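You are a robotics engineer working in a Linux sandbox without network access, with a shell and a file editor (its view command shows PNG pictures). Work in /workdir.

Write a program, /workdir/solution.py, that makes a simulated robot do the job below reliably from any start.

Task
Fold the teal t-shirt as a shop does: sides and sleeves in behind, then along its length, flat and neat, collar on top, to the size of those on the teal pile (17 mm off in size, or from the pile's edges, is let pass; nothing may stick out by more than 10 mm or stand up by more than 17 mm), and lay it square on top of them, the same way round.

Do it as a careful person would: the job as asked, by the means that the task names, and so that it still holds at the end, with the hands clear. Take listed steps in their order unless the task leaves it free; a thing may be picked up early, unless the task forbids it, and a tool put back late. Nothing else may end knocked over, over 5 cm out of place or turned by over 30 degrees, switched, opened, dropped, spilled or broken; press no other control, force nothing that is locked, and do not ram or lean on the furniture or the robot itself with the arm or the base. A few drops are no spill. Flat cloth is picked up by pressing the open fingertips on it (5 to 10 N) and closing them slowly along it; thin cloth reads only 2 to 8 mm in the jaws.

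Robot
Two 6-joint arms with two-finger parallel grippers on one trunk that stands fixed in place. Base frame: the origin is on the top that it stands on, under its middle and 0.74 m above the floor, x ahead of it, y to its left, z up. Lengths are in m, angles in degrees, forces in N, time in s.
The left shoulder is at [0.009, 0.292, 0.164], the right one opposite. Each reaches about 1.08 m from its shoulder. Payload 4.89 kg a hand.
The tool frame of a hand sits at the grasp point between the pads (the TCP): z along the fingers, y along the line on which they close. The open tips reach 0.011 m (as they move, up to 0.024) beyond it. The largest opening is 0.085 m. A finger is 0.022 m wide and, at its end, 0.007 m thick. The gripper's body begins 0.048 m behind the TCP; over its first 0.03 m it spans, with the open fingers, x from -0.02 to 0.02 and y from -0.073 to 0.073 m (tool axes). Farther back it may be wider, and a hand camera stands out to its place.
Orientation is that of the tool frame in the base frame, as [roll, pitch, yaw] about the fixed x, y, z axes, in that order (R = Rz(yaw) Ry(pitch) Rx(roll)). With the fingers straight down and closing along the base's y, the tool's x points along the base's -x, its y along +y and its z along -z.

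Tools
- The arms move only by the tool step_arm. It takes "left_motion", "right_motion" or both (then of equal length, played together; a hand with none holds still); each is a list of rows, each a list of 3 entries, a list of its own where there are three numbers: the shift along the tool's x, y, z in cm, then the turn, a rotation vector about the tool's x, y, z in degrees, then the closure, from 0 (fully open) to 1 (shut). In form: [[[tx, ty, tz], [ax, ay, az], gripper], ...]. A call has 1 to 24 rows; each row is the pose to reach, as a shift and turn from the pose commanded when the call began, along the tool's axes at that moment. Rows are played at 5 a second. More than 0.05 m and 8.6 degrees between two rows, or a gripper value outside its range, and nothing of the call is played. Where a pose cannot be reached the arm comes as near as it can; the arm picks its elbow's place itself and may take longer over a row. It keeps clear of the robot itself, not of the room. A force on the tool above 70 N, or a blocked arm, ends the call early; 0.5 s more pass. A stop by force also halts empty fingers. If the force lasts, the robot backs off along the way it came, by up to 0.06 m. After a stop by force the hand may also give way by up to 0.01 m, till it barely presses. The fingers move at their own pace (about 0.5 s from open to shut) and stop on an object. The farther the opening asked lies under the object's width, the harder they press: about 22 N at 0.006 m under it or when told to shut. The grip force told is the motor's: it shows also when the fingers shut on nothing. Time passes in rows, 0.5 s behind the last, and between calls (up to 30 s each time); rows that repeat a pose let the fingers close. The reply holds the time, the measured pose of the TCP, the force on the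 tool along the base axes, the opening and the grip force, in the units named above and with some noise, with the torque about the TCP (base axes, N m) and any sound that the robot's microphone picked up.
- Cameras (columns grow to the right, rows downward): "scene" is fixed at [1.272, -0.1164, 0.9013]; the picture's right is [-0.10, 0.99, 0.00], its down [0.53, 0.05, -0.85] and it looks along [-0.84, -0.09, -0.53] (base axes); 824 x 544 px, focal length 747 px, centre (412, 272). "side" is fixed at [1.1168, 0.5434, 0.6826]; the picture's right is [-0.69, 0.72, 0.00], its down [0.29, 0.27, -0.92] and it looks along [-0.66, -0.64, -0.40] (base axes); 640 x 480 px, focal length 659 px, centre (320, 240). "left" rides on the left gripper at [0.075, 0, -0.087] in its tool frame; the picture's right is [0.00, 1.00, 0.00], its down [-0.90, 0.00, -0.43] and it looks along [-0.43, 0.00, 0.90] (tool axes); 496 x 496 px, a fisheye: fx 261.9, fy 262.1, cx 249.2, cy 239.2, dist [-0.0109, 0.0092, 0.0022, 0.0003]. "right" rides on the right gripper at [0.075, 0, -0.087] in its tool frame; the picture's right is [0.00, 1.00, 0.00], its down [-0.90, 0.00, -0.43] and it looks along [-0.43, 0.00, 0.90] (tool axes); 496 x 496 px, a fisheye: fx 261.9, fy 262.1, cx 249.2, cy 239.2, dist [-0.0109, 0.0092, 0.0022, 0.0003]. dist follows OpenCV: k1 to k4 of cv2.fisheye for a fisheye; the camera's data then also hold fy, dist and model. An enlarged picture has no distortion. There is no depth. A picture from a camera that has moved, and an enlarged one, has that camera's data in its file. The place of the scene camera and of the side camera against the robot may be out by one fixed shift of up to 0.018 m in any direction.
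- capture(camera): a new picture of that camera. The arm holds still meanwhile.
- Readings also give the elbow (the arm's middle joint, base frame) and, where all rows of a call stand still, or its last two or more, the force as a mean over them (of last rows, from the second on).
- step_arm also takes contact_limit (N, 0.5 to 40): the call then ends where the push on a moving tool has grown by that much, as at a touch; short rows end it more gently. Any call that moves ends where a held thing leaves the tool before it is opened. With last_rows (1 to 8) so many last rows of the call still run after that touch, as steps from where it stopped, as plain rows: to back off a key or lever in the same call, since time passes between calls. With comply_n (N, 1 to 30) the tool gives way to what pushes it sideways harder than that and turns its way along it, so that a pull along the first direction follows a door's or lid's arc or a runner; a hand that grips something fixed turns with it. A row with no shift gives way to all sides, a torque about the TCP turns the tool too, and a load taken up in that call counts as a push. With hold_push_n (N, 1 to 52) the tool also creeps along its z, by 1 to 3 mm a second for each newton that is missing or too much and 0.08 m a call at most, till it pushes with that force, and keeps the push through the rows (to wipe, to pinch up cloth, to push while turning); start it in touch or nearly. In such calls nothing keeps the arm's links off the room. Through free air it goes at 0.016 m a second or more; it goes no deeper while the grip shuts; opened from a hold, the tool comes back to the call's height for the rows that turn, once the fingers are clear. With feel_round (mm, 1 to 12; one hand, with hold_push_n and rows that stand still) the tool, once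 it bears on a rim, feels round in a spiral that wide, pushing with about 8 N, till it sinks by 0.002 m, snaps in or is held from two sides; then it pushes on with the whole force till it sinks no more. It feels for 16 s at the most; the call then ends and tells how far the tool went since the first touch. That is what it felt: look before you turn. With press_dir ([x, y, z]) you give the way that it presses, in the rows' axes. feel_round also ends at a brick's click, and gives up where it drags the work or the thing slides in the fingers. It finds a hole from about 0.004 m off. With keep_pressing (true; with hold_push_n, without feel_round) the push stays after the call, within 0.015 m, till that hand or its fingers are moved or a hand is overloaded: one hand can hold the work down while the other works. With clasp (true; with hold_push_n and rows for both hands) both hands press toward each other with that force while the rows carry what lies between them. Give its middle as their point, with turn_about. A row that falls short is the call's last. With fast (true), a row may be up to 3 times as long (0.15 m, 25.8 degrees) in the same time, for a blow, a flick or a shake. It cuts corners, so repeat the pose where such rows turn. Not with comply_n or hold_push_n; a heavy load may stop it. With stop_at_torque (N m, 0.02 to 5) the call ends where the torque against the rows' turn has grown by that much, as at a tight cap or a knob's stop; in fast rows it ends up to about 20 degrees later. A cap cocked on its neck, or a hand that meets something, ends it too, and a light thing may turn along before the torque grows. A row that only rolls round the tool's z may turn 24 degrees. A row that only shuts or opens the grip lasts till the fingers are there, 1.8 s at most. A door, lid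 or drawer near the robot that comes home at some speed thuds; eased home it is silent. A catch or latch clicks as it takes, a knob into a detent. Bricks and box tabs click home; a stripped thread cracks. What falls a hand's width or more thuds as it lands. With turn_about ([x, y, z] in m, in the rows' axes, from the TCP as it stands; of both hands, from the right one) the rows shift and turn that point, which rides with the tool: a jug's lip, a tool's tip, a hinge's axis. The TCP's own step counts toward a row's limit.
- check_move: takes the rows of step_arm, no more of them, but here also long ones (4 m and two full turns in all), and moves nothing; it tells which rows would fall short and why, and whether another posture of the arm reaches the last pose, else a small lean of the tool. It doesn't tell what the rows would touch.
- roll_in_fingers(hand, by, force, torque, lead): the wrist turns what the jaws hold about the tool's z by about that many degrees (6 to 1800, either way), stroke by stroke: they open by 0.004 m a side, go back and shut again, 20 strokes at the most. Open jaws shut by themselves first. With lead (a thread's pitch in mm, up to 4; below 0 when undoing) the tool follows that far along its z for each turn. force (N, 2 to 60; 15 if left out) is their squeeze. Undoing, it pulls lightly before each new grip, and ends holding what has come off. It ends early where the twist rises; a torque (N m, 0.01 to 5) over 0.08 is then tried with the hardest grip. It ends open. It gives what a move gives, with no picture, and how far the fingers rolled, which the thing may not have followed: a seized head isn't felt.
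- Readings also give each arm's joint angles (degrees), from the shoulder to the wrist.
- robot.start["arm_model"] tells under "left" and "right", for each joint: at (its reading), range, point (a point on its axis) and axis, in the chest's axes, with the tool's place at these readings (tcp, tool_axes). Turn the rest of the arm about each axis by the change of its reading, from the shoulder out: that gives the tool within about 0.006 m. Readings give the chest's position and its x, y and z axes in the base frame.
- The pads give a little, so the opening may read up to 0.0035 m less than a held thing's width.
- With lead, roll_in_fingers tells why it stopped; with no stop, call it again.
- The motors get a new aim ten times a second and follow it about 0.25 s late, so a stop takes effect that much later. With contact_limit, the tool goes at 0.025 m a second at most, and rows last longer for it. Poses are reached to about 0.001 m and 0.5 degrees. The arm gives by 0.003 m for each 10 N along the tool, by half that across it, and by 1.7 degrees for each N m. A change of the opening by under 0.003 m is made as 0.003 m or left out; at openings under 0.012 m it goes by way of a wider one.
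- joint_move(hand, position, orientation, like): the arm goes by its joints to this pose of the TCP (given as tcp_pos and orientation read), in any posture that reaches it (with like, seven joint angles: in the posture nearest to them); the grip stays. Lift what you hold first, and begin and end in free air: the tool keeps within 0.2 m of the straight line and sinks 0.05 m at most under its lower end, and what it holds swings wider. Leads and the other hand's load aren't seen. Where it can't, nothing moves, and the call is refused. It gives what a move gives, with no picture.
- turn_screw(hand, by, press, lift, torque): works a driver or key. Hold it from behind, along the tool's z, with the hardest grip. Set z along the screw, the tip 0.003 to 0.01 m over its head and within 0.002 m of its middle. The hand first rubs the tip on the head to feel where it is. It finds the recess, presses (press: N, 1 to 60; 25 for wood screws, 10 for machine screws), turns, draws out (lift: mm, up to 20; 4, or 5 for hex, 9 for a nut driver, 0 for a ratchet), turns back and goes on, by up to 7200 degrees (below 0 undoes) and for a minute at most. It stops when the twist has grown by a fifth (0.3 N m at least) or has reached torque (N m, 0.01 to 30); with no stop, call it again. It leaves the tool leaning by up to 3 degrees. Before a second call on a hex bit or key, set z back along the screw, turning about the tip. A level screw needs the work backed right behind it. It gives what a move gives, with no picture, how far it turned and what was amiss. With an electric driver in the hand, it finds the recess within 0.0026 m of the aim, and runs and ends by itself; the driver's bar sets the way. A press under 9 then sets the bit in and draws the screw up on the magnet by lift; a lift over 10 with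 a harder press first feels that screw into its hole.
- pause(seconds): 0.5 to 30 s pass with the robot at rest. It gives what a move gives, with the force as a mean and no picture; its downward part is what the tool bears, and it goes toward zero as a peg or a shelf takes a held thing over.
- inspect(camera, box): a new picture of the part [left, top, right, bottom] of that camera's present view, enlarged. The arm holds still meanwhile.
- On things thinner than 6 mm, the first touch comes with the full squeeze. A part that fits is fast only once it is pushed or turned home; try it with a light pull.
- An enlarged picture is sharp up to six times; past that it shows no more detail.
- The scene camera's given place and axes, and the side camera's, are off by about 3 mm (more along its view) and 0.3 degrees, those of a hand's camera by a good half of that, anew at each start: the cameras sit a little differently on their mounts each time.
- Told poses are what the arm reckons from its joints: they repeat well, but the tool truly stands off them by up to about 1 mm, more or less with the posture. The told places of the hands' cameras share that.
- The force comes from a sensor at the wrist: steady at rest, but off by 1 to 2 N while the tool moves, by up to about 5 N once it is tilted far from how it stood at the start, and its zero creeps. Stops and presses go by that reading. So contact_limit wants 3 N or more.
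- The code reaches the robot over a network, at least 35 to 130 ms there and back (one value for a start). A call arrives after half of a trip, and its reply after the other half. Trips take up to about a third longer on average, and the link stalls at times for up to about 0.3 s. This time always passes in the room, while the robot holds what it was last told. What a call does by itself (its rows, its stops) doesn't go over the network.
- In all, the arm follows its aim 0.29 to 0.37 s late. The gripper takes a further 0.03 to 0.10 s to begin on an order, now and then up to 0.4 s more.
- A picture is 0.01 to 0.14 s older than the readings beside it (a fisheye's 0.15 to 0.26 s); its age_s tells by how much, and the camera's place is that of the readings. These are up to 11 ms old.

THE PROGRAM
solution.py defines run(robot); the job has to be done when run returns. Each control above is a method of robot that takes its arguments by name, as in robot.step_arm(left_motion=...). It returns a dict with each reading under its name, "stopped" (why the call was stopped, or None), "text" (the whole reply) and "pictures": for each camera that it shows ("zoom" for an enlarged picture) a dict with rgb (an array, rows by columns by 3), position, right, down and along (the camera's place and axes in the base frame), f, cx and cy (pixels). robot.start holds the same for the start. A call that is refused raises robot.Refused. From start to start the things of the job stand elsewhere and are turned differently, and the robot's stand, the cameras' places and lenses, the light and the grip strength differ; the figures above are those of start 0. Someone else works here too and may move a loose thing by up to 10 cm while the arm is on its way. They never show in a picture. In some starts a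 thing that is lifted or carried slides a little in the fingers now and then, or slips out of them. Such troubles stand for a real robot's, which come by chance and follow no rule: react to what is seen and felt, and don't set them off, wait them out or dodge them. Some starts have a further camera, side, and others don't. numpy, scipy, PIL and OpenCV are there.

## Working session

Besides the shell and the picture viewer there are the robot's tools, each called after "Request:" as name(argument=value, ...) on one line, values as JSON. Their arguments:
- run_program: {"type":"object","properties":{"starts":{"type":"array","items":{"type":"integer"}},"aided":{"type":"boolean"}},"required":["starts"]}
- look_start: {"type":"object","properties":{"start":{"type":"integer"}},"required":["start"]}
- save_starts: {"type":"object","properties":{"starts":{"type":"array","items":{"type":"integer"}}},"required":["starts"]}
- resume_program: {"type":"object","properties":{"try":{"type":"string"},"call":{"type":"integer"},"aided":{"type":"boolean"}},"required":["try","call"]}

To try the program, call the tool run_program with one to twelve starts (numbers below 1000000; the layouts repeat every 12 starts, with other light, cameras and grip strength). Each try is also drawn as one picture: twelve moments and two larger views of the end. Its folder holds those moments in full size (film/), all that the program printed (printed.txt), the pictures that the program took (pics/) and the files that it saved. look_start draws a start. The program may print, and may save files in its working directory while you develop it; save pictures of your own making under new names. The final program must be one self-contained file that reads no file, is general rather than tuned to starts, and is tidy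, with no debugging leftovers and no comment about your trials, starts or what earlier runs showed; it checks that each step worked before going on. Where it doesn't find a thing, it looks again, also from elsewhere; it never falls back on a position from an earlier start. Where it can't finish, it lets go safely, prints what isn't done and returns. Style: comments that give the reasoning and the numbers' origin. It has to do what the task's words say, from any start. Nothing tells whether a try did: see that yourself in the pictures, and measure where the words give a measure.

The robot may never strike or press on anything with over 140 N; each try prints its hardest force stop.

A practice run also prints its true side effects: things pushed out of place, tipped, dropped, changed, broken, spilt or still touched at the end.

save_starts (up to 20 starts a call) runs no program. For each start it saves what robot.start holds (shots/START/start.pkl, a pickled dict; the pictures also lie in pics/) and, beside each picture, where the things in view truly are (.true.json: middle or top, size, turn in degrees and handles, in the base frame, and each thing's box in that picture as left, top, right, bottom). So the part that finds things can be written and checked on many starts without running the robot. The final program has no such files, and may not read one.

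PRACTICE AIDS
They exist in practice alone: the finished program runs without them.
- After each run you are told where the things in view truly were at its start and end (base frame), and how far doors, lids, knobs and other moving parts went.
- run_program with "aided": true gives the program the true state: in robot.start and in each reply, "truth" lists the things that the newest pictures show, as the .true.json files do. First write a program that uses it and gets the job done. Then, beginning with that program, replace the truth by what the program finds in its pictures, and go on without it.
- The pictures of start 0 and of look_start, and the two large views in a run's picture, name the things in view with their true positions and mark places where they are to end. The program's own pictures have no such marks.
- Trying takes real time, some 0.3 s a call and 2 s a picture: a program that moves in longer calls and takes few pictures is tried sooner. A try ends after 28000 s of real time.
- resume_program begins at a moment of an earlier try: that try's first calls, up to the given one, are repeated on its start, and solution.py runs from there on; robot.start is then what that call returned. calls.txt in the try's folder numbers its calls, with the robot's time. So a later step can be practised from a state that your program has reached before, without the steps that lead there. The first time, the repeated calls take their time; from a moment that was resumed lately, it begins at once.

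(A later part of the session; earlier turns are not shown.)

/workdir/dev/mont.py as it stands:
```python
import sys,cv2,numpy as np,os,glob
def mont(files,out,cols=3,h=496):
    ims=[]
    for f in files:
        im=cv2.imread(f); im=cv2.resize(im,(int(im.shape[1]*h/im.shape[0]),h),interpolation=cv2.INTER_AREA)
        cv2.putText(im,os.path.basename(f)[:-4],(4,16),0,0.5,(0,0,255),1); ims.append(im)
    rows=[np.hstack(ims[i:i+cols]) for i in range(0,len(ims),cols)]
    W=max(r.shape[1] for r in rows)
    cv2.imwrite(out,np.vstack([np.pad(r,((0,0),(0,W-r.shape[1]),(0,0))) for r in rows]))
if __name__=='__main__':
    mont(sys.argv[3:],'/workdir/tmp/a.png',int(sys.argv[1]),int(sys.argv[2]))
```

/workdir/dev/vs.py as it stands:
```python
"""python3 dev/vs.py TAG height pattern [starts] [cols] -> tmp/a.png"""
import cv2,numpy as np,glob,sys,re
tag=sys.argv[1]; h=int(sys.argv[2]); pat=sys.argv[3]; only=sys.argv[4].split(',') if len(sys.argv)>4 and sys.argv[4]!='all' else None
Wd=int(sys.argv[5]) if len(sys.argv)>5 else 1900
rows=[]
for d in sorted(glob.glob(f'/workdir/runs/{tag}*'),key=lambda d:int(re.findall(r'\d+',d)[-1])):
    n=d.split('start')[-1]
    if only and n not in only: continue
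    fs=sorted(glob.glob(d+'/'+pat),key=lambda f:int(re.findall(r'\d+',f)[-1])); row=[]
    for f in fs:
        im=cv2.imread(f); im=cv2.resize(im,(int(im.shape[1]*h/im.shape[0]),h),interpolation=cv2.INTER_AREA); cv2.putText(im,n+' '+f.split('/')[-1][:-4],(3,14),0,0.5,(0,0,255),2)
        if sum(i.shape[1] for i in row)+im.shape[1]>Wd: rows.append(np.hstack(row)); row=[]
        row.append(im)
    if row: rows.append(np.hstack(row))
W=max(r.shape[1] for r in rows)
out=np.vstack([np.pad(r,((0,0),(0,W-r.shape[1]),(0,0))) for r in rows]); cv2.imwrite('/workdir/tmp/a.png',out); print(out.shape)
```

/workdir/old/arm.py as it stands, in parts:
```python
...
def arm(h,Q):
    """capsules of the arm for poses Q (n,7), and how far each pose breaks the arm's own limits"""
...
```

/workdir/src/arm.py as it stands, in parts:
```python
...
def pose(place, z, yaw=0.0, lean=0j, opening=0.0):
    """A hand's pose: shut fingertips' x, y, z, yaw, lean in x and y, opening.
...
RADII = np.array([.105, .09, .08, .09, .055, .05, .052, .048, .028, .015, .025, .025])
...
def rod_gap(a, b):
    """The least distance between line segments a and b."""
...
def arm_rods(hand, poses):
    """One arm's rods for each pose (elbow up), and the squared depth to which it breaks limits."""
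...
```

```bash
cd /workdir; for n in 0 1 2 3 4 5 6 7 8 9 10 11; do echo "== $n"; grep -E '^(V|LAY|lie|diagonal|TROUBLE|TEXT|STRAIN|Trace|strip|shift|taut)' runs/019_start$n/log.txt | cut -c1-150 | sed 's/0\.\([0-9][0-9]\)[0-9]/.\1/g' | tr '\n' ';' | sed 's/;taut/ t/g; s/;LAY/ LAY/g; s/;lie/ =>/g' | tr ';' '\n'; done
```

```text
== 0
V {'n': 0, 'tries': 2, 'rounds': 10, 'scoop': 1, 'hold': 'A', 'clear': 0.04, 'lays': ['B', 'D', 'C', 'F', 'E'], 'lay': 'B'} => .12 149.0 False ((.00 .00) (.00 .00) (.27 .00)) .21 t .49 4.200
diagonal None (.55 .71 .86 .98) 33.2
TEXT ()
TROUBLE stopped in row 14 (left hand): the held thing left the tool
 the commanded pose is now the measured one => .06 -89.4 False ((.00 .00) (.00 .00) (.51 .00)) .13 t .44 2.600 t .44 2.900 t .41 3.100
TROUBLE the shirt is tangled
== 1
V {'n': 1, 'tries': 2, 'rounds': 10, 'scoop': 0, 'hold': 'B', 'clear': 0.04, 'lays': ['D', 'C', 'F', 'E', 'G'], 'lay': 'B'} => .14 138.1 False ((.00 .00) (.00 .00) (.63 .00)) .21 t .43 2.200 t .48 4.200
diagonal None (.65 .66 .98 .98) 34.8 t .50 3.300
diagonal right (.48 .81 .47 .62) .00 t .44 2.300 LAY D => .72 -.26 True ((.76 .64) (.97 .99) (.00 .00)) .85 t .47 3.400 LAY C => .71 .77 True ((.70 .57) (.99 1.000) (.00 .00)) .85 t .49 2.400 LAY F => .70 2.201 True ((.68 .60) (.99 .99) (.00 .00)) .83 t .48 2.800 LAY E => .69 .25 True ((.63 .58) (1.000 .99) (.00 .00)) .85 t .50 5.500 LAY G => .70 .74 True ((.61 .69) (1.000 .99) (.00 .00)) .84 t .48 2.700 LAY B => .69 -.13 True ((.62 .68) (.99 .99) (.00 .00)) .83 t .48 2.500 LAY B => .70 .57 True ((.60 .65) (.99 .99) (.00 .00)) .84 t .49 2.900 LAY B => .70 .52 True ((.62 .67) (1.000 .99) (.00 .00)) .86 t .49 3.100 LAY B => .70 .63 True ((.64 .62) (.99 .99) (.00 .00)) .86 t .47 2.600 LAY B
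TROUBLE the shirt did not come to lie flat => .71 1.091 True ((.62 .57) (.97 .94) (.00 .00)) .82 t .49 3.200 LAY B => .70 .38 True ((.63 .59) (.99 .99) (.00 .00)) .84 t .45 2.100 LAY B => .69 .39 True ((.58 .54) (.98 .95) (.00 .00)) .80 t .47 2.700 LAY B => .71 .35 True ((.66 .62) (.97 .98) (.00 .00)) .86 t .47 2.100 LAY B => .70 .21 True ((.61 .55) (.97 .96) (.00 .00)) .83 t .49 3.200 LAY B => .70 .50 True ((.58 .55) (.99 .99) (.00 .00)) .87 t .50 2.800 LAY B => .70 .59 True ((.56 .54) (.99 .99) (.00 .00)) .88 t .50 4.100 LAY B => .70 .42 True ((.59 .56) (.99 .99) (.00 .00)) .87 t .46 2.400 LAY B => .70 1.057 True ((.53 .57) (.97 .94) (.00 .00)) .81 t .50 3.700 LAY B => .70 .16 True ((.57 .55) (.99 .99) (.00 .00)) .87 t .48 2.600 LAY B
TROUBLE the shirt did not come to lie flat
== 2
V {'n': 2, 'tries': 2, 'rounds': 10, 'scoop': 1, 'hold': 'C', 'clear': 0.07, 'lays': ['C', 'F', 'E', 'G', 'B'], 'lay': 'B'} => .14 96.9 False ((.00 .00) (.00 .00) (.63 .00)) .21 t .48 3.700
diagonal None (.68 .61 .99 .93) 25.4 t .49 2.800
diagonal left (.85 .48 .77 .49) .00 t .50 5.100 LAY C => .64 3.643 True ((.55 .54) (.99 .99) (.00 .00)) .76 t .48 2.200 LAY F => .63 1.937 True ((.62 .54) (.99 .99) (.00 .00)) .78 t .48 2.800 LAY E => .69 4.070 True ((.68 .63) (1.000 .99) (.00 .00)) .80 t .44 2.500 LAY G => .68 3.320 True ((.25 .55) (1.000 .99) (.00 .00)) .82
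TEXT (right hand out of reach, approached as far as the arm can: row 18 (row 18: the arm would meet the other arm
 short by .01 m and 1.0 degrees))
TROUBLE a hand fell short of its aim => .68 3.420 True ((.24 .55) (1.000 .99) (.00 .00)) .83
TEXT (right hand out of reach, approached as far as the arm can: row 10 (row 10: the arm would meet the other arm
 short by .01 m and 3.0 degrees))
TROUBLE a hand fell short of its aim
== 3
V {'n': 3, 'tries': 2, 'rounds': 10, 'scoop': 0, 'hold': 'A', 'clear': 0.07, 'lays': ['F', 'E', 'G', 'B', 'D'], 'lay': 'C'} => .14 -19.0 False ((.00 .00) (.00 .00) (.00 .66)) .21 t .47 2.300
diagonal None (.61 .61 .92 .94) 30.7 t .52 2.500
diagonal right (.48 .86 .48 .77) .00 t .48 2.300 LAY F => .68 1.774 True ((.67 .65) (.99 .78) (.00 .00)) .83 t .46 2.200 LAY E => .72 .08 True ((.66 .70) (.99 .98) (.00 .00)) .85 t .49 3.500 LAY G => .70 -.72 True ((.62 .60) (.99 .99) (.00 .00)) .87 t .50 3.800 LAY B => .69 .53 True ((.61 .56) (.99 .99) (.00 .00)) .85 t .50 2.800 LAY D => .70 -.04 True ((.60 .62) (.99 .98) (.00 .00)) .87 t .50 4.100 LAY C => .70 .61 True ((.57 .55) (.99 .99) (.00 .00)) .85 t .50 4.600 LAY C => .71 -.05 True ((.55 .55) (.99 .99) (.00 .00)) .85 t .47 2.800 LAY C => .70 -.95 True ((.47 .55) (.98 .96) (.00 .00)) .83 t .46 2.700 LAY C => .70 -.97 True ((.55 .53) (.98 .94) (.00 .00)) .80 t .48 2.800 LAY C
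TROUBLE the shirt did not come to lie flat => .71 -.91 True ((.56 .56) (.98 .99) (.00 .00)) .83 t .47 2.900 LAY C => .71 -1.282 True ((.55 .54) (.99 .99) (.00 .00)) .82 t .46 2.100 LAY C => .70 -.94 True ((.59 .48) (.98 .95) (.00 .00)) .80 t .47 3.200 LAY C => .71 -.72 True ((.58 .58) (.99 .96) (.00 .00)) .84 t .48 3.000 LAY C => .71 -.02 True ((.50 .60) (.99 .99) (.00 .00)) .88 t .48 2.900 LAY C => .71 .51 True ((.52 .58) (.99 .98) (.00 .00)) .85 t .47 2.600 LAY C => .71 -.50 True ((.53 .60) (.99 .96) (.00 .00)) .83 t .48 2.900 LAY C => .72 -.00 True ((.62 .61) (.99 .95) (.00 .00)) .84 t .49 3.600 LAY C => .72 -.26 True ((.55 .63) (.99 .96) (.00 .00)) .84 t .49 2.500 LAY C => .72 .10 True ((.58 .57) (.98 .96) (.00 .00)) .84 t .49 4.400 LAY C
TROUBLE the shirt did not come to lie flat
== 4
V {'n': 4, 'tries': 2, 'rounds': 10, 'scoop': 1, 'hold': 'B', 'clear': 0.11, 'lays': ['E', 'G', 'B', 'D', 'C'], 'lay': 'B'} => .12 115.2 False ((.00 .00) (.00 .00) (.00 .00)) .21 t .49 2.600
diagonal None (.48 .78 .48 .79) .00 t .50 3.500 LAY E => .70 -.46 True ((.78 .54) (.99 .99) (.97 .00)) .93 t .51 5.500 LAY G => .69 1.174 True ((.57 .56) (.99 .99) (.98 .92)) .91 t .50 4.100 LAY B => .69 1.761 True ((.54 .53) (.99 .99) (.00 .00)) .84 t .44 2.700 LAY D => .67 2.292 True ((.55 .55) (.99 .99) (.00 .00)) .85 t .47 2.800 LAY C => .67 -.43 True ((.56 .49) (.99 .99) (.00 .00)) .84 t .49 5.100 LAY B => .69 .10 True ((.61 .55) (.99 .99) (.00 .00)) .84 t .48 4.100 LAY B => .70 .67 True ((.59 .55) (.99 .99) (.00 .00)) .84 t .47 3.100 LAY B => .68 .45 True ((.60 .55) (.99 .99) (.00 .00)) .85 t .47 3.400 LAY B => .69 -.12 True ((.54 .56) (.99 .99) (.00 .00)) .84 t .47 4.800 LAY B
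TROUBLE the shirt did not come to lie flat => .67 .76 True ((.56 .57) (.99 .99) (.00 .00)) .84 t .48 4.600 LAY B => .68 1.684 True ((.55 .55) (.99 .99) (.00 .00)) .85 t .48 3.000 LAY B => .68 .68 True ((.54 .57) (.99 .99) (.00 .00)) .86 t .46 2.800 LAY B => .68 .73 True ((.59 .00) (.99 .99) (.00 .00)) .87
TROUBLE the cloth is out of reach
== 5
V {'n': 5, 'tries': 2, 'rounds': 10, 'scoop': 0, 'hold': 'C', 'clear': 0.11, 'lays': ['G', 'B', 'D', 'C', 'F'], 'lay': 'E'} => .16 94.2 False ((.00 .00) (.00 .00) (.62 .00)) .22 t .49 2.400
diagonal None (.67 .61 .94 .87) 31.9 t .51 2.900
diagonal left (.65 .49 .68 .50) .00 t .47 2.600 LAY G => .65 .84 True ((.47 .50) (.94 .98) (.00 .00)) .72 t .49 4.000 LAY B => .68 -3.582 True ((.43 .49) (1.000 .99) (.00 .00)) .79 t .49 2.200 LAY D => .68 .90 True ((.53 .57) (.99 .99) (.00 .00)) .81 t .50 4.600 LAY C => .66 1.539 True ((.54 .56) (.99 .99) (.00 .00)) .81 t .50 2.600 LAY F => .68 1.543 True ((.50 .52) (.99 .98) (.00 .00)) .80 t .50 4.600 LAY E => .66 2.212 True ((.53 .58) (.99 .99) (.00 .00)) .82 t .49 3.200 LAY E => .67 1.885 True ((.50 .58) (1.000 .82) (.00 .00)) .80 t .52 4.200 LAY E => .68 1.677 True ((.53 .59) (1.000 .92) (.00 .00)) .81 t .48 3.100 LAY E => .67 -1.129 True ((.53 .56) (.99 .99) (.00 .00)) .82 t .48 2.100 LAY E
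TROUBLE the shirt did not come to lie flat => .69 -1.548 True ((.60 .57) (.99 .99) (.00 .00)) .83 t .48 2.200 LAY E => .69 -2.334 True ((.58 .57) (1.000 .97) (.00 .00)) .82 t .50 5.800 LAY E => .69 .05 True ((.57 .59) (1.000 .95) (.00 .00)) .83 t .48 2.100 LAY E => .67 1.427 True ((.55 .57) (1.000 .99) (.00 .00)) .83 t .50 4.800 LAY E => .67 -1.155 True ((.58 .58) (.99 .99) (.00 .00)) .83 t .48 3.100 LAY E => .68 -.28 True ((.55 .58) (.99 .99) (.00 .00)) .81 t .50 5.900 LAY E => .67 .99 True ((.55 .57) (1.000 .99) (.00 .00)) .83 t .50 4.400 LAY E => .68 -1.290 True ((.55 .59) (1.000 .99) (.00 .00)) .83 t .50 3.800 LAY E => .68 -.23 True ((.56 .59) (.99 .99) (.00 .00)) .82 t .50 4.900 LAY E => .67 -1.980 True ((.55 .57) (.99 .99) (.00 .00)) .84 t .50 5.900 LAY E
TROUBLE the shirt did not come to lie flat
== 6
V {'n': 6, 'tries': 2, 'rounds': 10, 'scoop': 1, 'hold': 'A', 'clear': 0.04, 'lays': ['B', 'D', 'C', 'F', 'E'], 'lay': 'B'} => .12 -54.4 False ((.00 .00) (.00 .00) (.00 .44)) .20 t .47 3.500
diagonal None (.51 .66 .80 .91) 31.8 t .50 3.100
diagonal right (.00 .88 .00 .69) .00 t .48 2.200 LAY B => .69 -3.221 True ((.70 .47) (.99 .99) (.00 .00)) .80 t .48 2.700 LAY D => .70 -2.281 True ((.68 .49) (.99 .99) (.00 .00)) .79 t .49 4.200 LAY C => .71 -5.115 True ((.59 .55) (.99 .99) (.00 .00)) .80 t .48 2.600 LAY F => .70 -2.012 True ((.56 .60) (.99 .99) (.00 .00)) .81 t .48 2.100 LAY E => .71 -2.992 True ((.65 .66) (.99 .99) (.00 .00)) .84 t .50 4.400 LAY B => .70 -2.061 True ((.55 .59) (.97 .99) (.00 .00)) .80 t .48 4.300 LAY B => .69 -2.493 True ((.54 .62) (.99 .99) (.00 .00)) .79 t .47 4.200 LAY B => .69 -.98 True ((.54 .61) (.99 .99) (.00 .00)) .79 t .48 3.000 LAY B => .69 .15 True ((.55 .58) (.96 .98) (.00 .00)) .78 t .47 4.700 LAY B
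TROUBLE the shirt did not come to lie flat => .69 -.18 True ((.52 .57) (.96 .99) (.00 .00)) .79 t .48 4.600 LAY B => .69 -.18 True ((.53 .61) (.96 .99) (.00 .00)) .79 t .48 3.100 LAY B => .68 -.99 True ((.50 .54) (.96 .87) (.00 .00)) .79 t .48 2.800 LAY B => .69 .43 True ((.57 .55) (.97 .94) (.00 .00)) .79 t .47 3.900 LAY B => .69 .75 True ((.61 .57) (.98 .99) (.00 .00)) .79 t .47 3.600 LAY B => .69 .41 True ((.65 .57) (.98 .99) (.00 .00)) .80 t .47 3.400 LAY B => .69 -.35 True ((.65 .57) (.98 .99) (.00 .00)) .81 t .46 2.200 LAY B => .69 -.68 True ((.64 .56) (.98 .99) (.00 .00)) .83 t .47 2.900 LAY B => .68 -.87 True ((.65 .56) (.98 .99) (.00 .00)) .82 t .48 3.900 LAY B => .69 -.18 True ((.61 .56) (.99 .99) (.00 .00)) .82 t .47 3.400 LAY B
TROUBLE the shirt did not come to lie flat
== 7
V {'n': 7, 'tries': 2, 'rounds': 10, 'scoop': 0, 'hold': 'B', 'clear': 0.04, 'lays': ['D', 'C', 'F', 'E', 'G'], 'lay': 'B'} => .11 -81.1 False ((.00 .00) (.00 .00) (.63 .00)) .21 t .49 2.400
diagonal None (.93 .48 .73 .50) .00 t .48 3.800 LAY D => .71 -.24 True ((.65 .64) (.99 .97) (.00 .00)) .83 t .49 3.300 LAY C => .68 -.28 True ((.63 .57) (1.000 .99) (.00 .00)) .83 t .49 3.600 LAY F => .70 -4.272 True ((.59 .52) (.99 .99) (.00 .00)) .82 t .50 3.200 LAY E => .68 -.96 True ((.57 .58) (.99 .99) (.00 .00)) .86 t .49 3.900 LAY G => .70 -.83 True ((.58 .56) (.99 .99) (.00 .00)) .87 t .46 2.100 LAY B => .63 -.11 True ((.00 .00) (.99 .99) (.00 .00)) .83
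TEXT (right hand out of reach, approached as far as the arm can: row 18 (row 18: the arm would meet the other arm
 short by .00 m and 1.0 degrees))
TROUBLE a hand fell short of its aim => .64 -.02 True ((.57 .59) (1.000 .99) (.00 .00)) .81 t .48 3.500 LAY B => .67 -.86 True ((.54 .56) (1.000 .99) (.00 .00)) .83 t .46 2.500 LAY B => .69 -1.830 True ((.57 .58) (.99 .99) (.00 .00)) .84 t .46 2.600 LAY B => .65 -1.825 True ((.55 .58) (.99 .99) (.00 .00)) .83 t .47 2.200 LAY B => .69 -1.358 True ((.71 .59) (.99 .99) (.00 .00)) .86 t .48 4.500 LAY B => .68 -1.704 True ((.62 .60) (.99 .99) (.00 .00)) .86 t .46 2.200 LAY B => .67 .12 True ((.62 .56) (.99 .99) (.00 .00)) .85 t .47 4.900 LAY B => .68 .17 True ((.62 .58) (1.000 .99) (.00 .00)) .86 t .48 4.400 LAY B => .68 -.56 True ((.63 .57) (.99 .99) (.00 .00)) .87 t .48 4.900 LAY B => .68 -.99 True ((.62 .57) (.99 .99) (.00 .00)) .87 t .46 3.000 LAY B
TROUBLE the shirt did not come to lie flat
== 8
V {'n': 8, 'tries': 2, 'rounds': 10, 'scoop': 1, 'hold': 'C', 'clear': 0.07, 'lays': ['C', 'F', 'E', 'G', 'B'], 'lay': 'B'} => .12 134.8 False ((.00 .00) (.00 .00) (.31 .00)) .21 t .47 2.300
diagonal None (.64 .65 .96 .97) 33.3 t .52 2.300
diagonal right (.48 .79 .48 .77) .00 t .50 3.000 LAY C => .70 -2.113 True ((.57 .70) (.99 .99) (.00 .00)) .84 t .51 4.100 LAY F
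TEXT ()
TROUBLE stopped in row 17 (right hand): the held thing left the tool
 the commanded pose is now the measured one => .71 -2.392 True ((.65 .71) (.99 1.000) (.00 .00)) .84 t .51 6.900 LAY E => .71 -.95 True ((.63 .62) (.99 .97) (.00 .00)) .86 t .50 2.600 LAY G => .70 -.14 True ((.55 .63) (.99 .99) (.00 .00)) .86 t .48 2.300 LAY B => .68 .09 True ((.55 .55) (.99 .99) (.00 .00)) .85 t .49 3.100 LAY B => .69 .87 True ((.61 .55) (.99 .99) (.00 .00)) .87 t .50 2.400 LAY B => .69 -.39 True ((.57 .56) (.99 .99) (.00 .00)) .86 t .48 2.300 LAY B => .69 .60 True ((.59 .50) (.99 .99) (.00 .00)) .85 t .49 3.100 LAY B => .70 -.77 True ((.53 .56) (.98 .99) (.00 .00)) .85 t .49 3.000 LAY B => .68 1.542 True ((.57 .00) (.99 .99) (.00 .00)) .89
TROUBLE the cloth is out of reach
== 9
V {'n': 9, 'tries': 2, 'rounds': 10, 'scoop': 0, 'hold': 'A', 'clear': 0.07, 'lays': ['F', 'E', 'G', 'B', 'D'], 'lay': 'C'} => .10 141.2 False ((.00 .00) (.00 .00) (.00 .45)) .19 t .48 2.500
diagonal None (.49 .83 .49 .78) .00 t .50 2.700 LAY F => .71 -1.137 True ((.65 .68) (.99 .99) (.00 .93)) .92 t .47 3.100 LAY E => .70 -.97 True ((.57 .83) (.99 .99) (.00 .83)) .91 t .47 2.900 LAY G => .68 .59 True ((.56 .75) (.99 .99) (.91 .87)) .92 t .49 4.700 LAY B => .68 1.275 True ((.65 .60) (.99 .99) (.00 .00)) .87 t .48 4.800 LAY D => .73 .76 True ((.85 .75) (.99 .99) (.99 .85)) .95
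strip .78 .02 .01
TROUBLE the fingers did not get hold of the cloth => .30 -22.7 False ((.00 .00) (.98 .00) (.71 .71)) .53 t .43 2.100 t .45 2.600
diagonal None (.00 .00 .00 .00) .00
TROUBLE no sleeve came to lie flat
== 10
V {'n': 10, 'tries': 2, 'rounds': 10, 'scoop': 1, 'hold': 'B', 'clear': 0.11, 'lays': ['E', 'G', 'B', 'D', 'C'], 'lay': 'B'} => .10 -163.8 False ((.00 .00) (.00 .00) (.00 .00)) .21 t .49 5.000
diagonal None (.51 .73 .67 .96) 32.1 t .52 3.700
diagonal right (.49 .83 .50 .76) .00 t .48 2.600 LAY E => .70 -1.061 True ((.55 .63) (.99 .98) (.00 .00)) .85 t .48 2.800 LAY G => .70 -1.567 True ((.64 .64) (.99 .89) (.00 .00)) .81 t .48 2.200 LAY B => .70 -1.416 True ((.59 .68) (.99 .99) (.00 .00)) .83 t .47 2.700 LAY D => .71 -.86 True ((.58 .58) (.98 .99) (.00 .00)) .83 t .48 2.600 LAY C => .70 -.65 True ((.58 .58) (.99 1.000) (.00 .00)) .85 t .46 2.200 LAY B => .71 -1.928 True ((.62 .54) (.99 .99) (.00 .00)) .86 t .49 2.400 LAY B => .71 -.63 True ((.61 .58) (.99 .99) (.00 .00)) .85 t .49 4.000 LAY B => .70 -.26 True ((.61 .54) (.99 .99) (.00 .00)) .88 t .49 2.300 LAY B => .70 .13 True ((.59 .56) (.99 .99) (.00 .00)) .86 t .49 3.400 LAY B
TROUBLE the shirt did not come to lie flat => .69 -.81 True ((.62 .57) (.99 .99) (.00 .00)) .87 t .46 2.200 LAY B => .71 -.08 True ((.61 .54) (.97 .98) (.00 .00)) .84 t .47 2.100 LAY B => .71 -.03 True ((.61 .59) (.97 .98) (.00 .00)) .86 t .48 3.900 LAY B => .71 -.37 True ((.62 .65) (.99 .99) (.00 .00)) .89 t .47 2.300 LAY B => .71 .38 True ((.61 .58) (.97 .93) (.00 .00)) .84 t .48 2.500 LAY B => .71 -.03 True ((.61 .62) (.99 .99) (.00 .00)) .88 t .47 2.500 LAY B => .71 -.42 True ((.62 .61) (.98 .99) (.00 .00)) .87 t .48 3.300 LAY B => .72 .61 True ((.64 .60) (.97 .93) (.00 .00)) .85 t .49 2.900 LAY B => .71 .42 True ((.62 .64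) (.99 .99) (.00 .00)) .88 t .47 2.600 LAY B => .71 .52 True ((.66 .58) (.99 .97) (.00 .00)) .86 t .46 2.400 LAY B
TROUBLE the shirt did not come to lie flat
== 11
V {'n': 11, 'tries': 2, 'rounds': 10, 'scoop': 0, 'hold': 'C', 'clear': 0.11, 'lays': ['G', 'B', 'D', 'C', 'F'], 'lay': 'E'} => .13 116.4 False ((.00 .00) (.00 .00) (.39 .00)) .21 t .40 3.000 t .47 2.900
diagonal None (.00 .00 .00 .00) 8.338
TROUBLE no sleeve came to lie flat => .26 33.3 False ((.00 .69) (.58 .00) (.00 .00)) .41 t .50 3.500
diagonal None (.49 .78 .49 .80) 31.2 t .52 2.400
diagonal right (.48 .79 .48 .78) .00 t .50 3.100 LAY G => .84 .69 True ((.71 .83) (.95 .99) (.96 .94)) 1.021 t .50 2.400 LAY B => .76 .62 True ((.67 .54) (.99 .99) (.98 .98)) .97 t .50 2.400 LAY D => .89 -1.087 True ((.85 .83) (.99 .99) (.99 .98)) 1.076 t .50 4.400 LAY C => .71 .97 True ((.64 .60) (.99 .99) (.00 .97)) .95 t .49 2.200 LAY F => .85 .41 True ((.86 .84) (1.000 .99) (.97 .98)) 1.101
TEXT (right hand out of reach, approached as far as the arm can: row 15 (row 15: the arm would meet the other arm
 short by .01 m and 0.0 degrees))
TROUBLE a hand fell short of its aim
```

```bash
cd /workdir; python3 dev/vs.py 019 270 'v0[3-9].jpg' 1,4,9,11 2300
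```

```text
(1350, 2284, 3)
```

View /workdir/tmp/a.png

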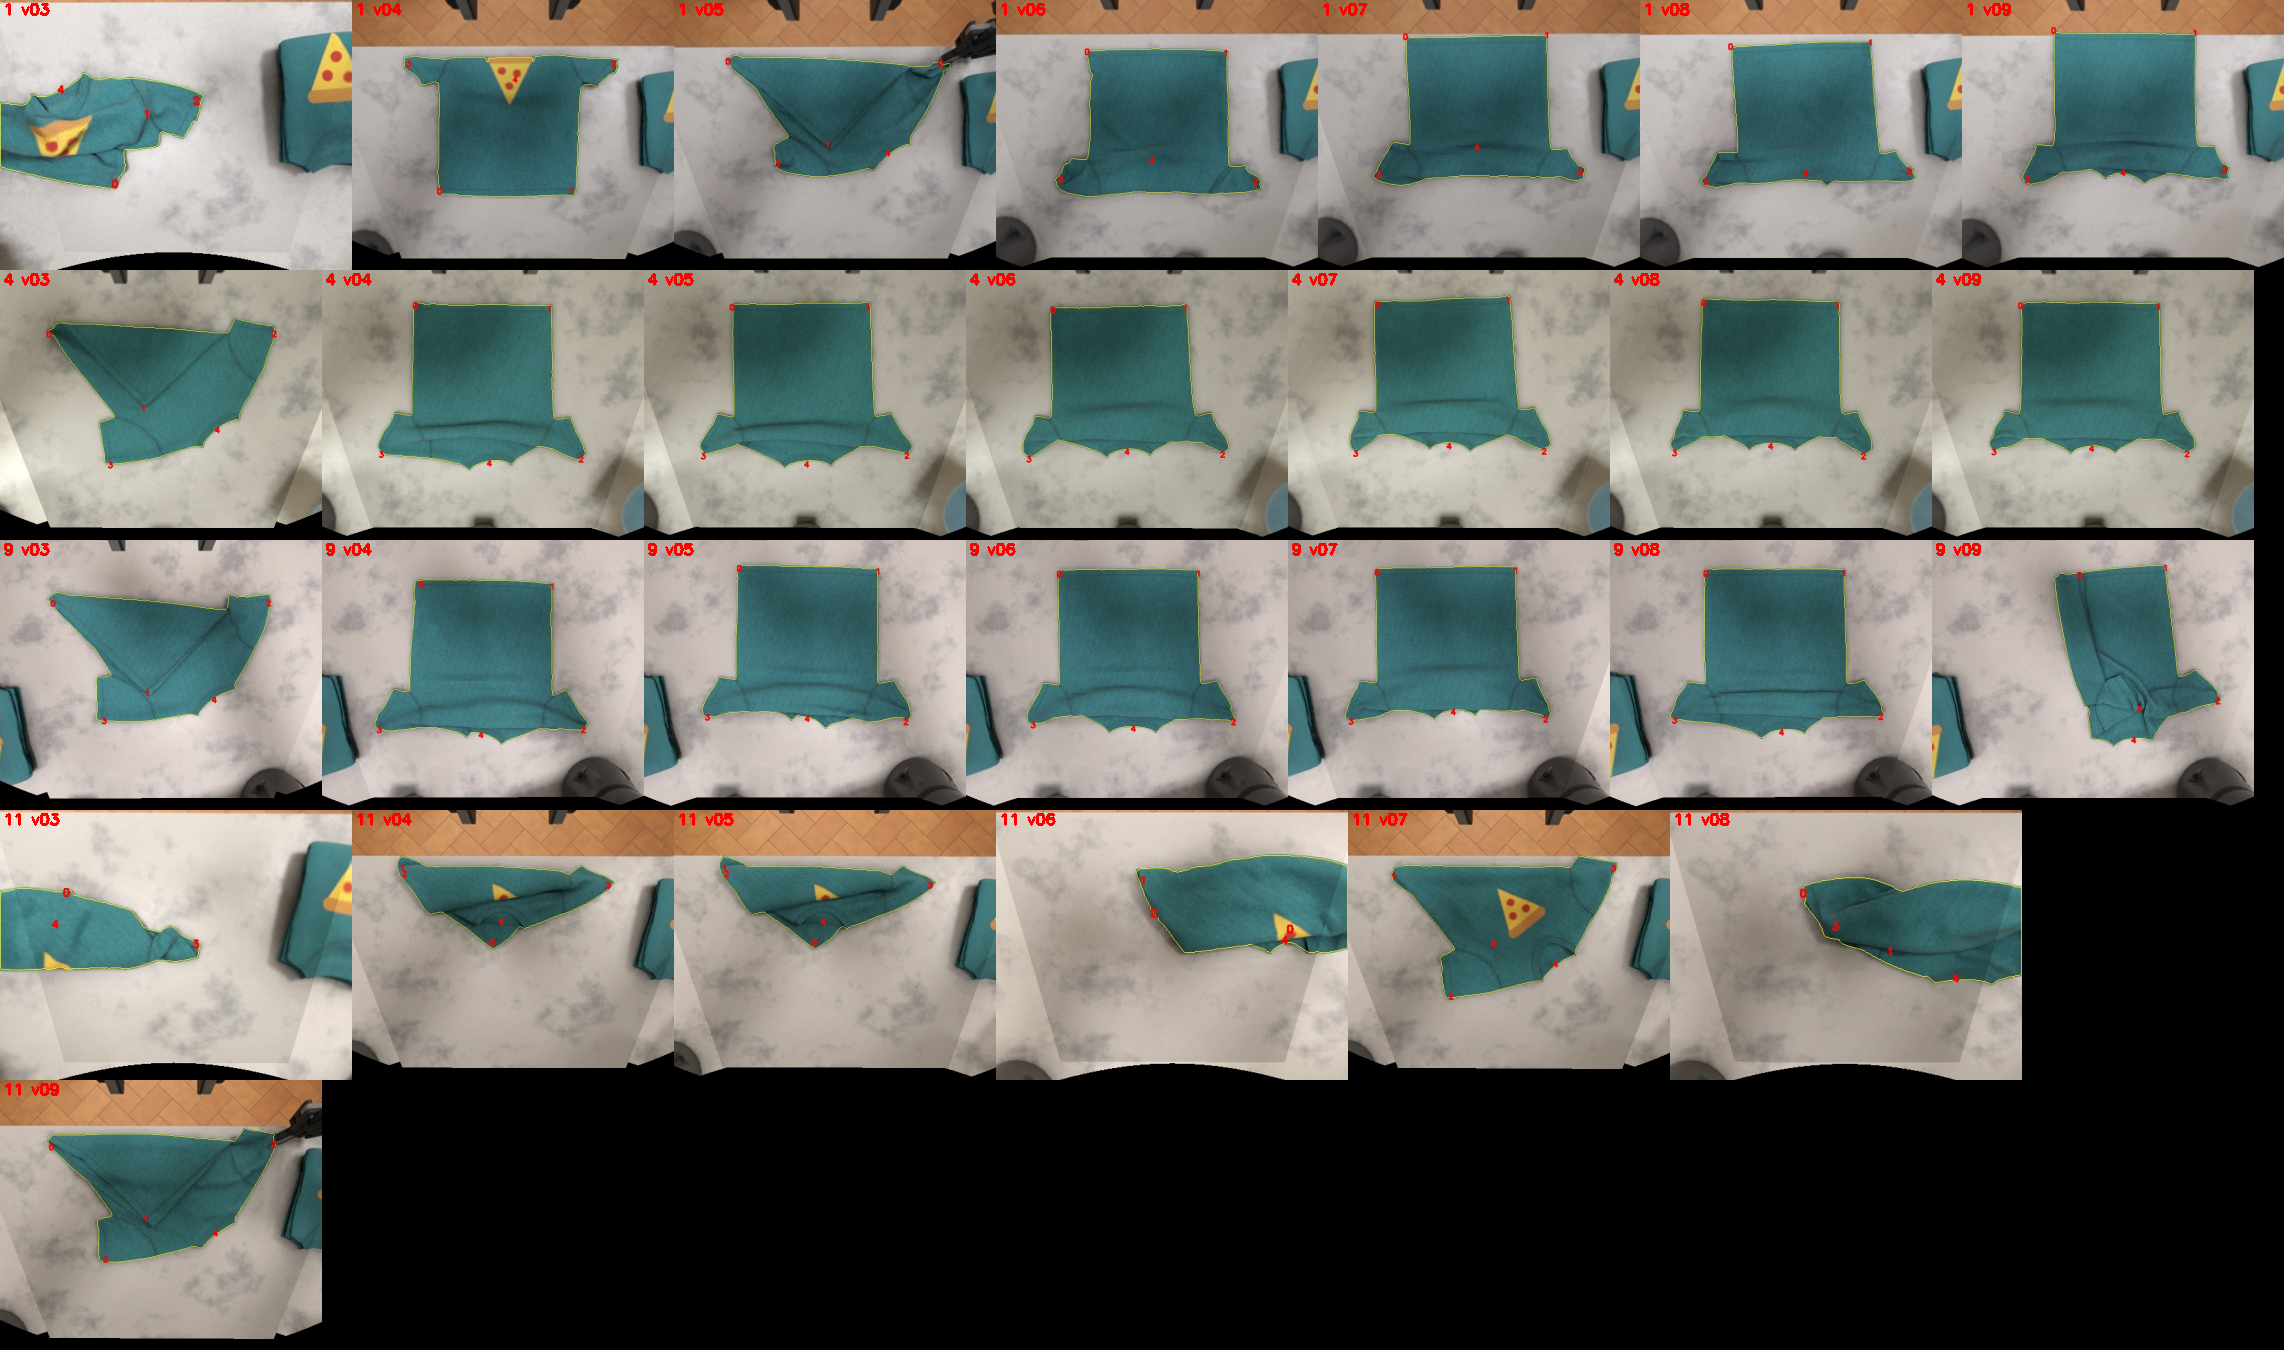

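```bash
cd /workdir; for n in 2 7 11; do grep -B5 -m1 "^TEXT" runs/019_start$n/log.txt | cut -c1-210; echo; done; grep -A22 "^strip" runs/019_start9/log.txt | cut -c1-190; grep -B6 -m1 "^TEXT" runs/019_start0/log.txt | cut -c1-190;  grep -B9 -m1 "^TEXT" runs/019_start8/log.txt | cut -c1-190; cat runs/019_start*/log.txt | grep ^pinched | grep -oE "(left|right) [0-9.]+ [-0-9.]+" | awk '{print int($3)}' | sort -n | uniq -c | tr '\n' ';'
```

```text
  step 14 t 172.0 real 1122  err 0.001 (l (0.406 -0.001 0.405) [0.8, 0.9, -0.5] 0.0396) (r (0.420 -0.500 0.325) [0.0, 0.3, 0.2] 0.0400)
TRUTH view 8 t 172.0 ((0.532 0.189 0.002) (0.560 -0.125 0.010) (0.223 -0.225 0.006) (0.236 0.221 0.004)) (0.315 -0.005 0.002) top 0.024 open 0.760 rect (0.315 0.317)
lie 0.685 3.320 True ((0.256 0.555) (1.000 0.998) (0.000 0.000)) 0.829
  step 13 t 175.5 real 1127  err 0.001 (l (0.419 0.579 0.324) [0.6, 0.2, 0.0] 0.0396)
  step 21 t 179.8 real 1130  err 0.118 (r (0.212 0.200 0.158) [-0.7, -1.4, 1.3] 0.0300)
TEXT (right hand out of reach, approached as far as the arm can: row 18 (row 18: the arm would meet the other arm; short by 0.011 m and 1.0 degrees))

  step 14 t 205.2 real 1186  err 0.001 (l (0.409 -0.000 0.404) [0.1, 0.2, 0.2] 0.0396) (r (0.419 -0.500 0.325) [-0.2, 0.2, -0.4] 0.0405)
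TRUTH view 9 t 205.2 ((0.576 0.153 0.002) (0.574 -0.163 0.010) (0.222 -0.214 0.003) (0.219 0.211 0.002)) (0.269 -0.013 0.004) top 0.041 open 0.760 rect (0.447 0.350)
lie 0.633 -0.116 True ((0.000 0.000) (0.999 0.997) (0.000 0.000)) 0.830
  step 13 t 208.8 real 1192  err 0.001 (l (0.419 0.568 0.324) [0.0, 0.5, 0.0] 0.0396)
  step 21 t 213.4 real 1195  err 0.116 (r (0.227 0.195 0.158) [-0.3, -0.8, -0.4] 0.0304)
TEXT (right hand out of reach, approached as far as the arm can: row 18 (row 18: the arm would meet the other arm; short by 0.008 m and 1.0 degrees))

  step 5 t 318.6 real 1899  err 0.001 (l (0.244 0.320 0.088) [0.6, -0.4, 1.0] 0.0200) (r (0.244 -0.241 0.088) [4.1, -1.6, 1.8] 0.0200)
  step 15 t 322.4 real 1901  err 0.001 (l (0.406 0.039 0.405) [-0.1, -0.2, 0.2] 0.0400) (r (0.420 -0.500 0.325) [0.6, -0.5, -0.2] 0.0400)
TRUTH view 14 t 322.4 ((0.568 0.214 0.003) (0.571 -0.112 0.001) (0.230 -0.202 0.004) (0.229 0.290 0.012)) (0.150 0.046 0.002) top 0.014 open 0.990 rect (0.326 0.349)
lie 0.856 0.412 True ((0.864 0.848) (1.000 0.999) (0.975 0.980)) 1.101
  step 19 t 326.8 real 1906  err 0.168 (r (0.528 0.067 0.130) [0.9, -1.2, 0.7] 0.0260)
TEXT (right hand out of reach, approached as far as the arm can: row 15 (row 15: the arm would meet the other arm; short by 0.014 m and 0.0 degrees))

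strip 0.784 0.021 0.015
  step 16 t 227.6 real 1259  err 0.001 (l (0.220 0.015 0.042) [0.3, 0.0, 1.1] 0.0364) (r (0.202 -0.136 0.041) [0.3, 0.3, 0.3] 0.0360)
  step 1 t 228.5 real 1266  err 0.001 (l (0.221 0.014 0.027) [0.5, 0.1, 2.9] 0.0364) (r (0.203 -0.136 0.028) [0.2, -0.2, 1.0] 0.0360)
  step 1 t 229.4 real 1273  err 0.003 (l (0.221 0.014 0.026) [-0.2, 0.9, 6.7] 0.0364) (r (0.204 -0.135 0.025) [-0.3, -1.0, 4.5] 0.0360)
  step 2 t 231.2 real 1290  err 0.003 (l (0.237 0.011 0.027) [-1.2, 1.1, 7.1] 0.0000) (r (0.221 -0.139 0.027) [-1.8, 0.8, 7.5] 0.0028)
pinched ((left 0.000 6.000) (right 0.003 7.200))
  step 3 t 232.6 real 1301  err 0.001 (l (0.226 0.014 0.041) [0.4, 0.0, 0.6] 0.0360)
  step 1 t 233.5 real 1308  err 0.001 (l (0.227 0.013 0.028) [0.1, 0.1, 2.1] 0.0360)
  step 1 t 234.4 real 1317  err 0.003 (l (0.227 0.013 0.027) [-0.5, 0.7, 5.8] 0.0360)
  step 2 t 236.2 real 1333  err 0.003 (l (0.243 0.009 0.028) [-1.8, 0.6, 8.1] 0.0000)
pinched ((left 0.000 7.500))
  step 3 t 237.6 real 1346  err 0.000 (l (0.232 0.012 0.041) [0.1, 0.5, 0.3] 0.0360)
  step 1 t 238.6 real 1354  err 0.001 (l (0.232 0.012 0.027) [0.0, 0.2, 1.9] 0.0360)
  step 1 t 239.6 real 1362  err 0.003 (l (0.233 0.012 0.027) [-0.1, 0.8, 6.0] 0.0360)
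  step 2 t 240.7 real 1373  err 0.003 (l (0.250 0.008 0.028) [-1.8, 0.9, 7.7] 0.0000)
pinched ((left 0.000 7.400))
TROUBLE the fingers did not get hold of the cloth
  step 5 t 243.3 real 1391  err 0.001 (l (0.250 0.010 0.184) [-0.2, 0.2, -0.1] 0.0400) (r (0.222 -0.138 0.185) [-0.1, 0.0, -0.1] 0.0400)
  step 18 t 247.8 real 1394  err 0.001 (r (0.410 -0.151 0.404) [0.1, 0.2, -0.2] 0.0400) (l (0.420 0.501 0.325) [-0.3, -0.7, 0.2] 0.0400)
TRUTH view 11 t 247.8 ((0.585 -0.107 0.010) (0.560 -0.196 0.015) (0.254 -0.116 0.029) (0.255 -0.082 0.027)) (0.200 -0.056 0.002) top 0.054 open 0.490 rect (0.384 0.194)
lie 0.309 -22.7 False ((0.000 0.000) (0.982 0.000) (0.711 0.713)) 0.539
  step 1 t 248.9 real 1397  err 0.001 (l (0.420 0.500 0.325) [-0.1, -0.4, 0.5] 0.0400)
  step 13 t 252.5 real 1402  err 0.001 (r (0.198 -0.109 0.040) [0.0, -0.1, 0.1] 0.0300)
  step 13 t 55.9 real 282  err 0.001 (l (0.255 0.279 0.042) [0.3, 0.0, 0.2] 0.0304) (r (0.521 -0.136 0.040) [0.4, 0.1, 0.4] 0.0300)
  step 1 t 56.9 real 288  err 0.002 (l (0.255 0.279 0.027) [0.3, 0.3, 0.4] 0.0304) (r (0.522 -0.136 0.027) [-0.7, -0.4, 5.0] 0.0304)
  step 1 t 57.8 real 295  err 0.003 (l (0.256 0.279 0.027) [-1.2, -1.1, 7.9] 0.0308) (r (0.522 -0.136 0.027) [-1.2, -0.2, 7.3] 0.0304)
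  step 2 t 59.7 real 313  err 0.003 (l (0.265 0.266 0.028) [0.0, 0.8, 1.3] 0.0011) (r (0.523 -0.121 0.028) [-0.1, -1.7, 7.6] 0.0025)
pinched ((left 0.001 1.100) (right 0.003 7.200))
  step 14 t 63.1 real 351 stopped in row 14 (left hand): the held thing left the tool; the commanded pose is now the measured one err 0.000 (l (0.360 0.310 0.424) [-0.2, -0.4, -0.7] 0.0000) 
TEXT ()
span 0.478 0.500
  step 3 t 115.9 real 786  err 0.001 (l (0.360 0.289 0.424) [0.4, -0.7, -0.4] 0.0021) (r (0.360 -0.209 0.425) [-0.5, 1.4, -0.7] 0.0008)
span 0.498 1.900
  step 3 t 117.2 real 801  err 0.001 (l (0.360 0.298 0.424) [-0.1, -1.4, 0.8] 0.0021) (r (0.360 -0.218 0.424) [-0.7, 2.9, -0.1] 0.0008)
span 0.518 4.100
taut 0.518 4.100
LAY F
  step 8 t 119.5 real 830  err 0.001 (l (0.571 0.285 0.413) [-0.1, -0.8, 0.2] 0.0021) (r (0.570 -0.203 0.413) [-1.0, 0.2, -0.7] 0.0008)
  step 17 t 123.9 real 908 stopped in row 17 (right hand): the held thing left the tool; the commanded pose is now the measured one err 0.001 (l (0.242 0.284 0.027) [2.9, -0.1, 3.3] 0.0021) 
TEXT ()
      2 0;      6 1;     16 2;     27 3;     37 4;     59 5;     91 6;     60 7;     26 8;     12 9;     11 10;      3 11;      6 12;      1 13;      2 14;      1 16;      3 17;      1 18;      1 23;      1 24;
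```

```bash
cd /workdir; python3 dev/mont.py 3 560 runs/019_start9/v09.jpg runs/019_start9/v10.jpg runs/019_start9/v11.jpg; grep -E "^EDGES" runs/019_start9/log.txt;  grep -B1 -m1 "^TEXT" runs/019_start11/log.txt | cut -c150-400; grep -B1 "^EDGES side" runs/019_start9/log.txt | cut -c1-200; cat > dev/t5.py <<'E'
exec(open('src/arm.py').read())
names='base sh upper elbow fore w1 w2 flange grip fing cam box'.split()
def gap(l,r):
    a=arm_rods('left',l[None])[0]; b=arm_rods('right',r[None])[0]
    d=(rod_gap(a[:,:,None],b[:,None])-RADII[:,None]-RADII)[0]; k=np.argsort(d.ravel())[:3]
    return [(names[i//12],names[i%12],round(d.ravel()[i],3)) for i in k]
for yaw in(-90,-45,0,45,90): print(yaw,gap(pose(0.42+0.579j,0.3),pose(0.212+0.2j,0.134,yaw)))
E
python3 dev/t5.py
```

```text
EDGES side 0.572-0.158j -177.2 sides -97/159 -94/161 -90/164 -84/167 -78/170 -71/172 -61/239 -46/267 -34/187 ends 4/192 4/299 1/393 -2/392 -3/390
EDGES side 0.572-0.158j -177.2 sides -123/76 -135/65 -145/49 -155/33 -165/18 -175/1 -181/-1 -196/-1 -199/-8 ends -34/397 -23/377 -10/334 4/106 18/26


TRUTH view 9 t 203.5 ((0.560 -0.118 0.010) (0.577 -0.316 0.002) (0.270 -0.436 0.013) (0.252 -0.255 0.031)) (0.181 -0.243 0.002) top 0.043 open 0.660 rect (0.304 0.330)
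EDGES side 0.572-0.158j -177.2 sides -97/159 -94/161 -90/164 -84/167 -78/170 -71/172 -61/239 -46/267 -34/187 ends 4/192 4/299 1/393 -2/392 -3/390
--
TRUTH view 10 t 223.2 ((0.585 -0.107 0.010) (0.560 -0.195 0.016) (0.244 -0.107 0.032) (0.244 -0.082 0.025)) (0.184 -0.056 0.004) top 0.056 open 0.500 rect (0.400 0.191)
EDGES side 0.572-0.158j -177.2 sides -123/76 -135/65 -145/49 -155/33 -165/18 -175/1 -181/-1 -196/-1 -199/-8 ends -34/397 -23/377 -10/334 4/106 18/26
-90 [('upper', 'cam', np.float64(-0.026)), ('sh', 'cam', np.float64(-0.016)), ('upper', 'w2', np.float64(-0.003))]
-45 [('upper', 'cam', np.float64(-0.051)), ('sh', 'cam', np.float64(-0.015)), ('upper', 'w2', np.float64(-0.003))]
0 [('sh', 'grip', np.float64(-0.021)), ('upper', 'grip', np.float64(-0.011)), ('upper', 'cam', np.float64(-0.004))]
45 [('sh', 'grip', np.float64(-0.02)), ('upper', 'grip', np.float64(-0.019)), ('upper', 'w2', np.float64(-0.003))]
90 [('upper', 'box', np.float64(-0.012)), ('upper', 'w2', np.float64(-0.003)), ('upper', 'flange', np.float64(-0.002))]
```

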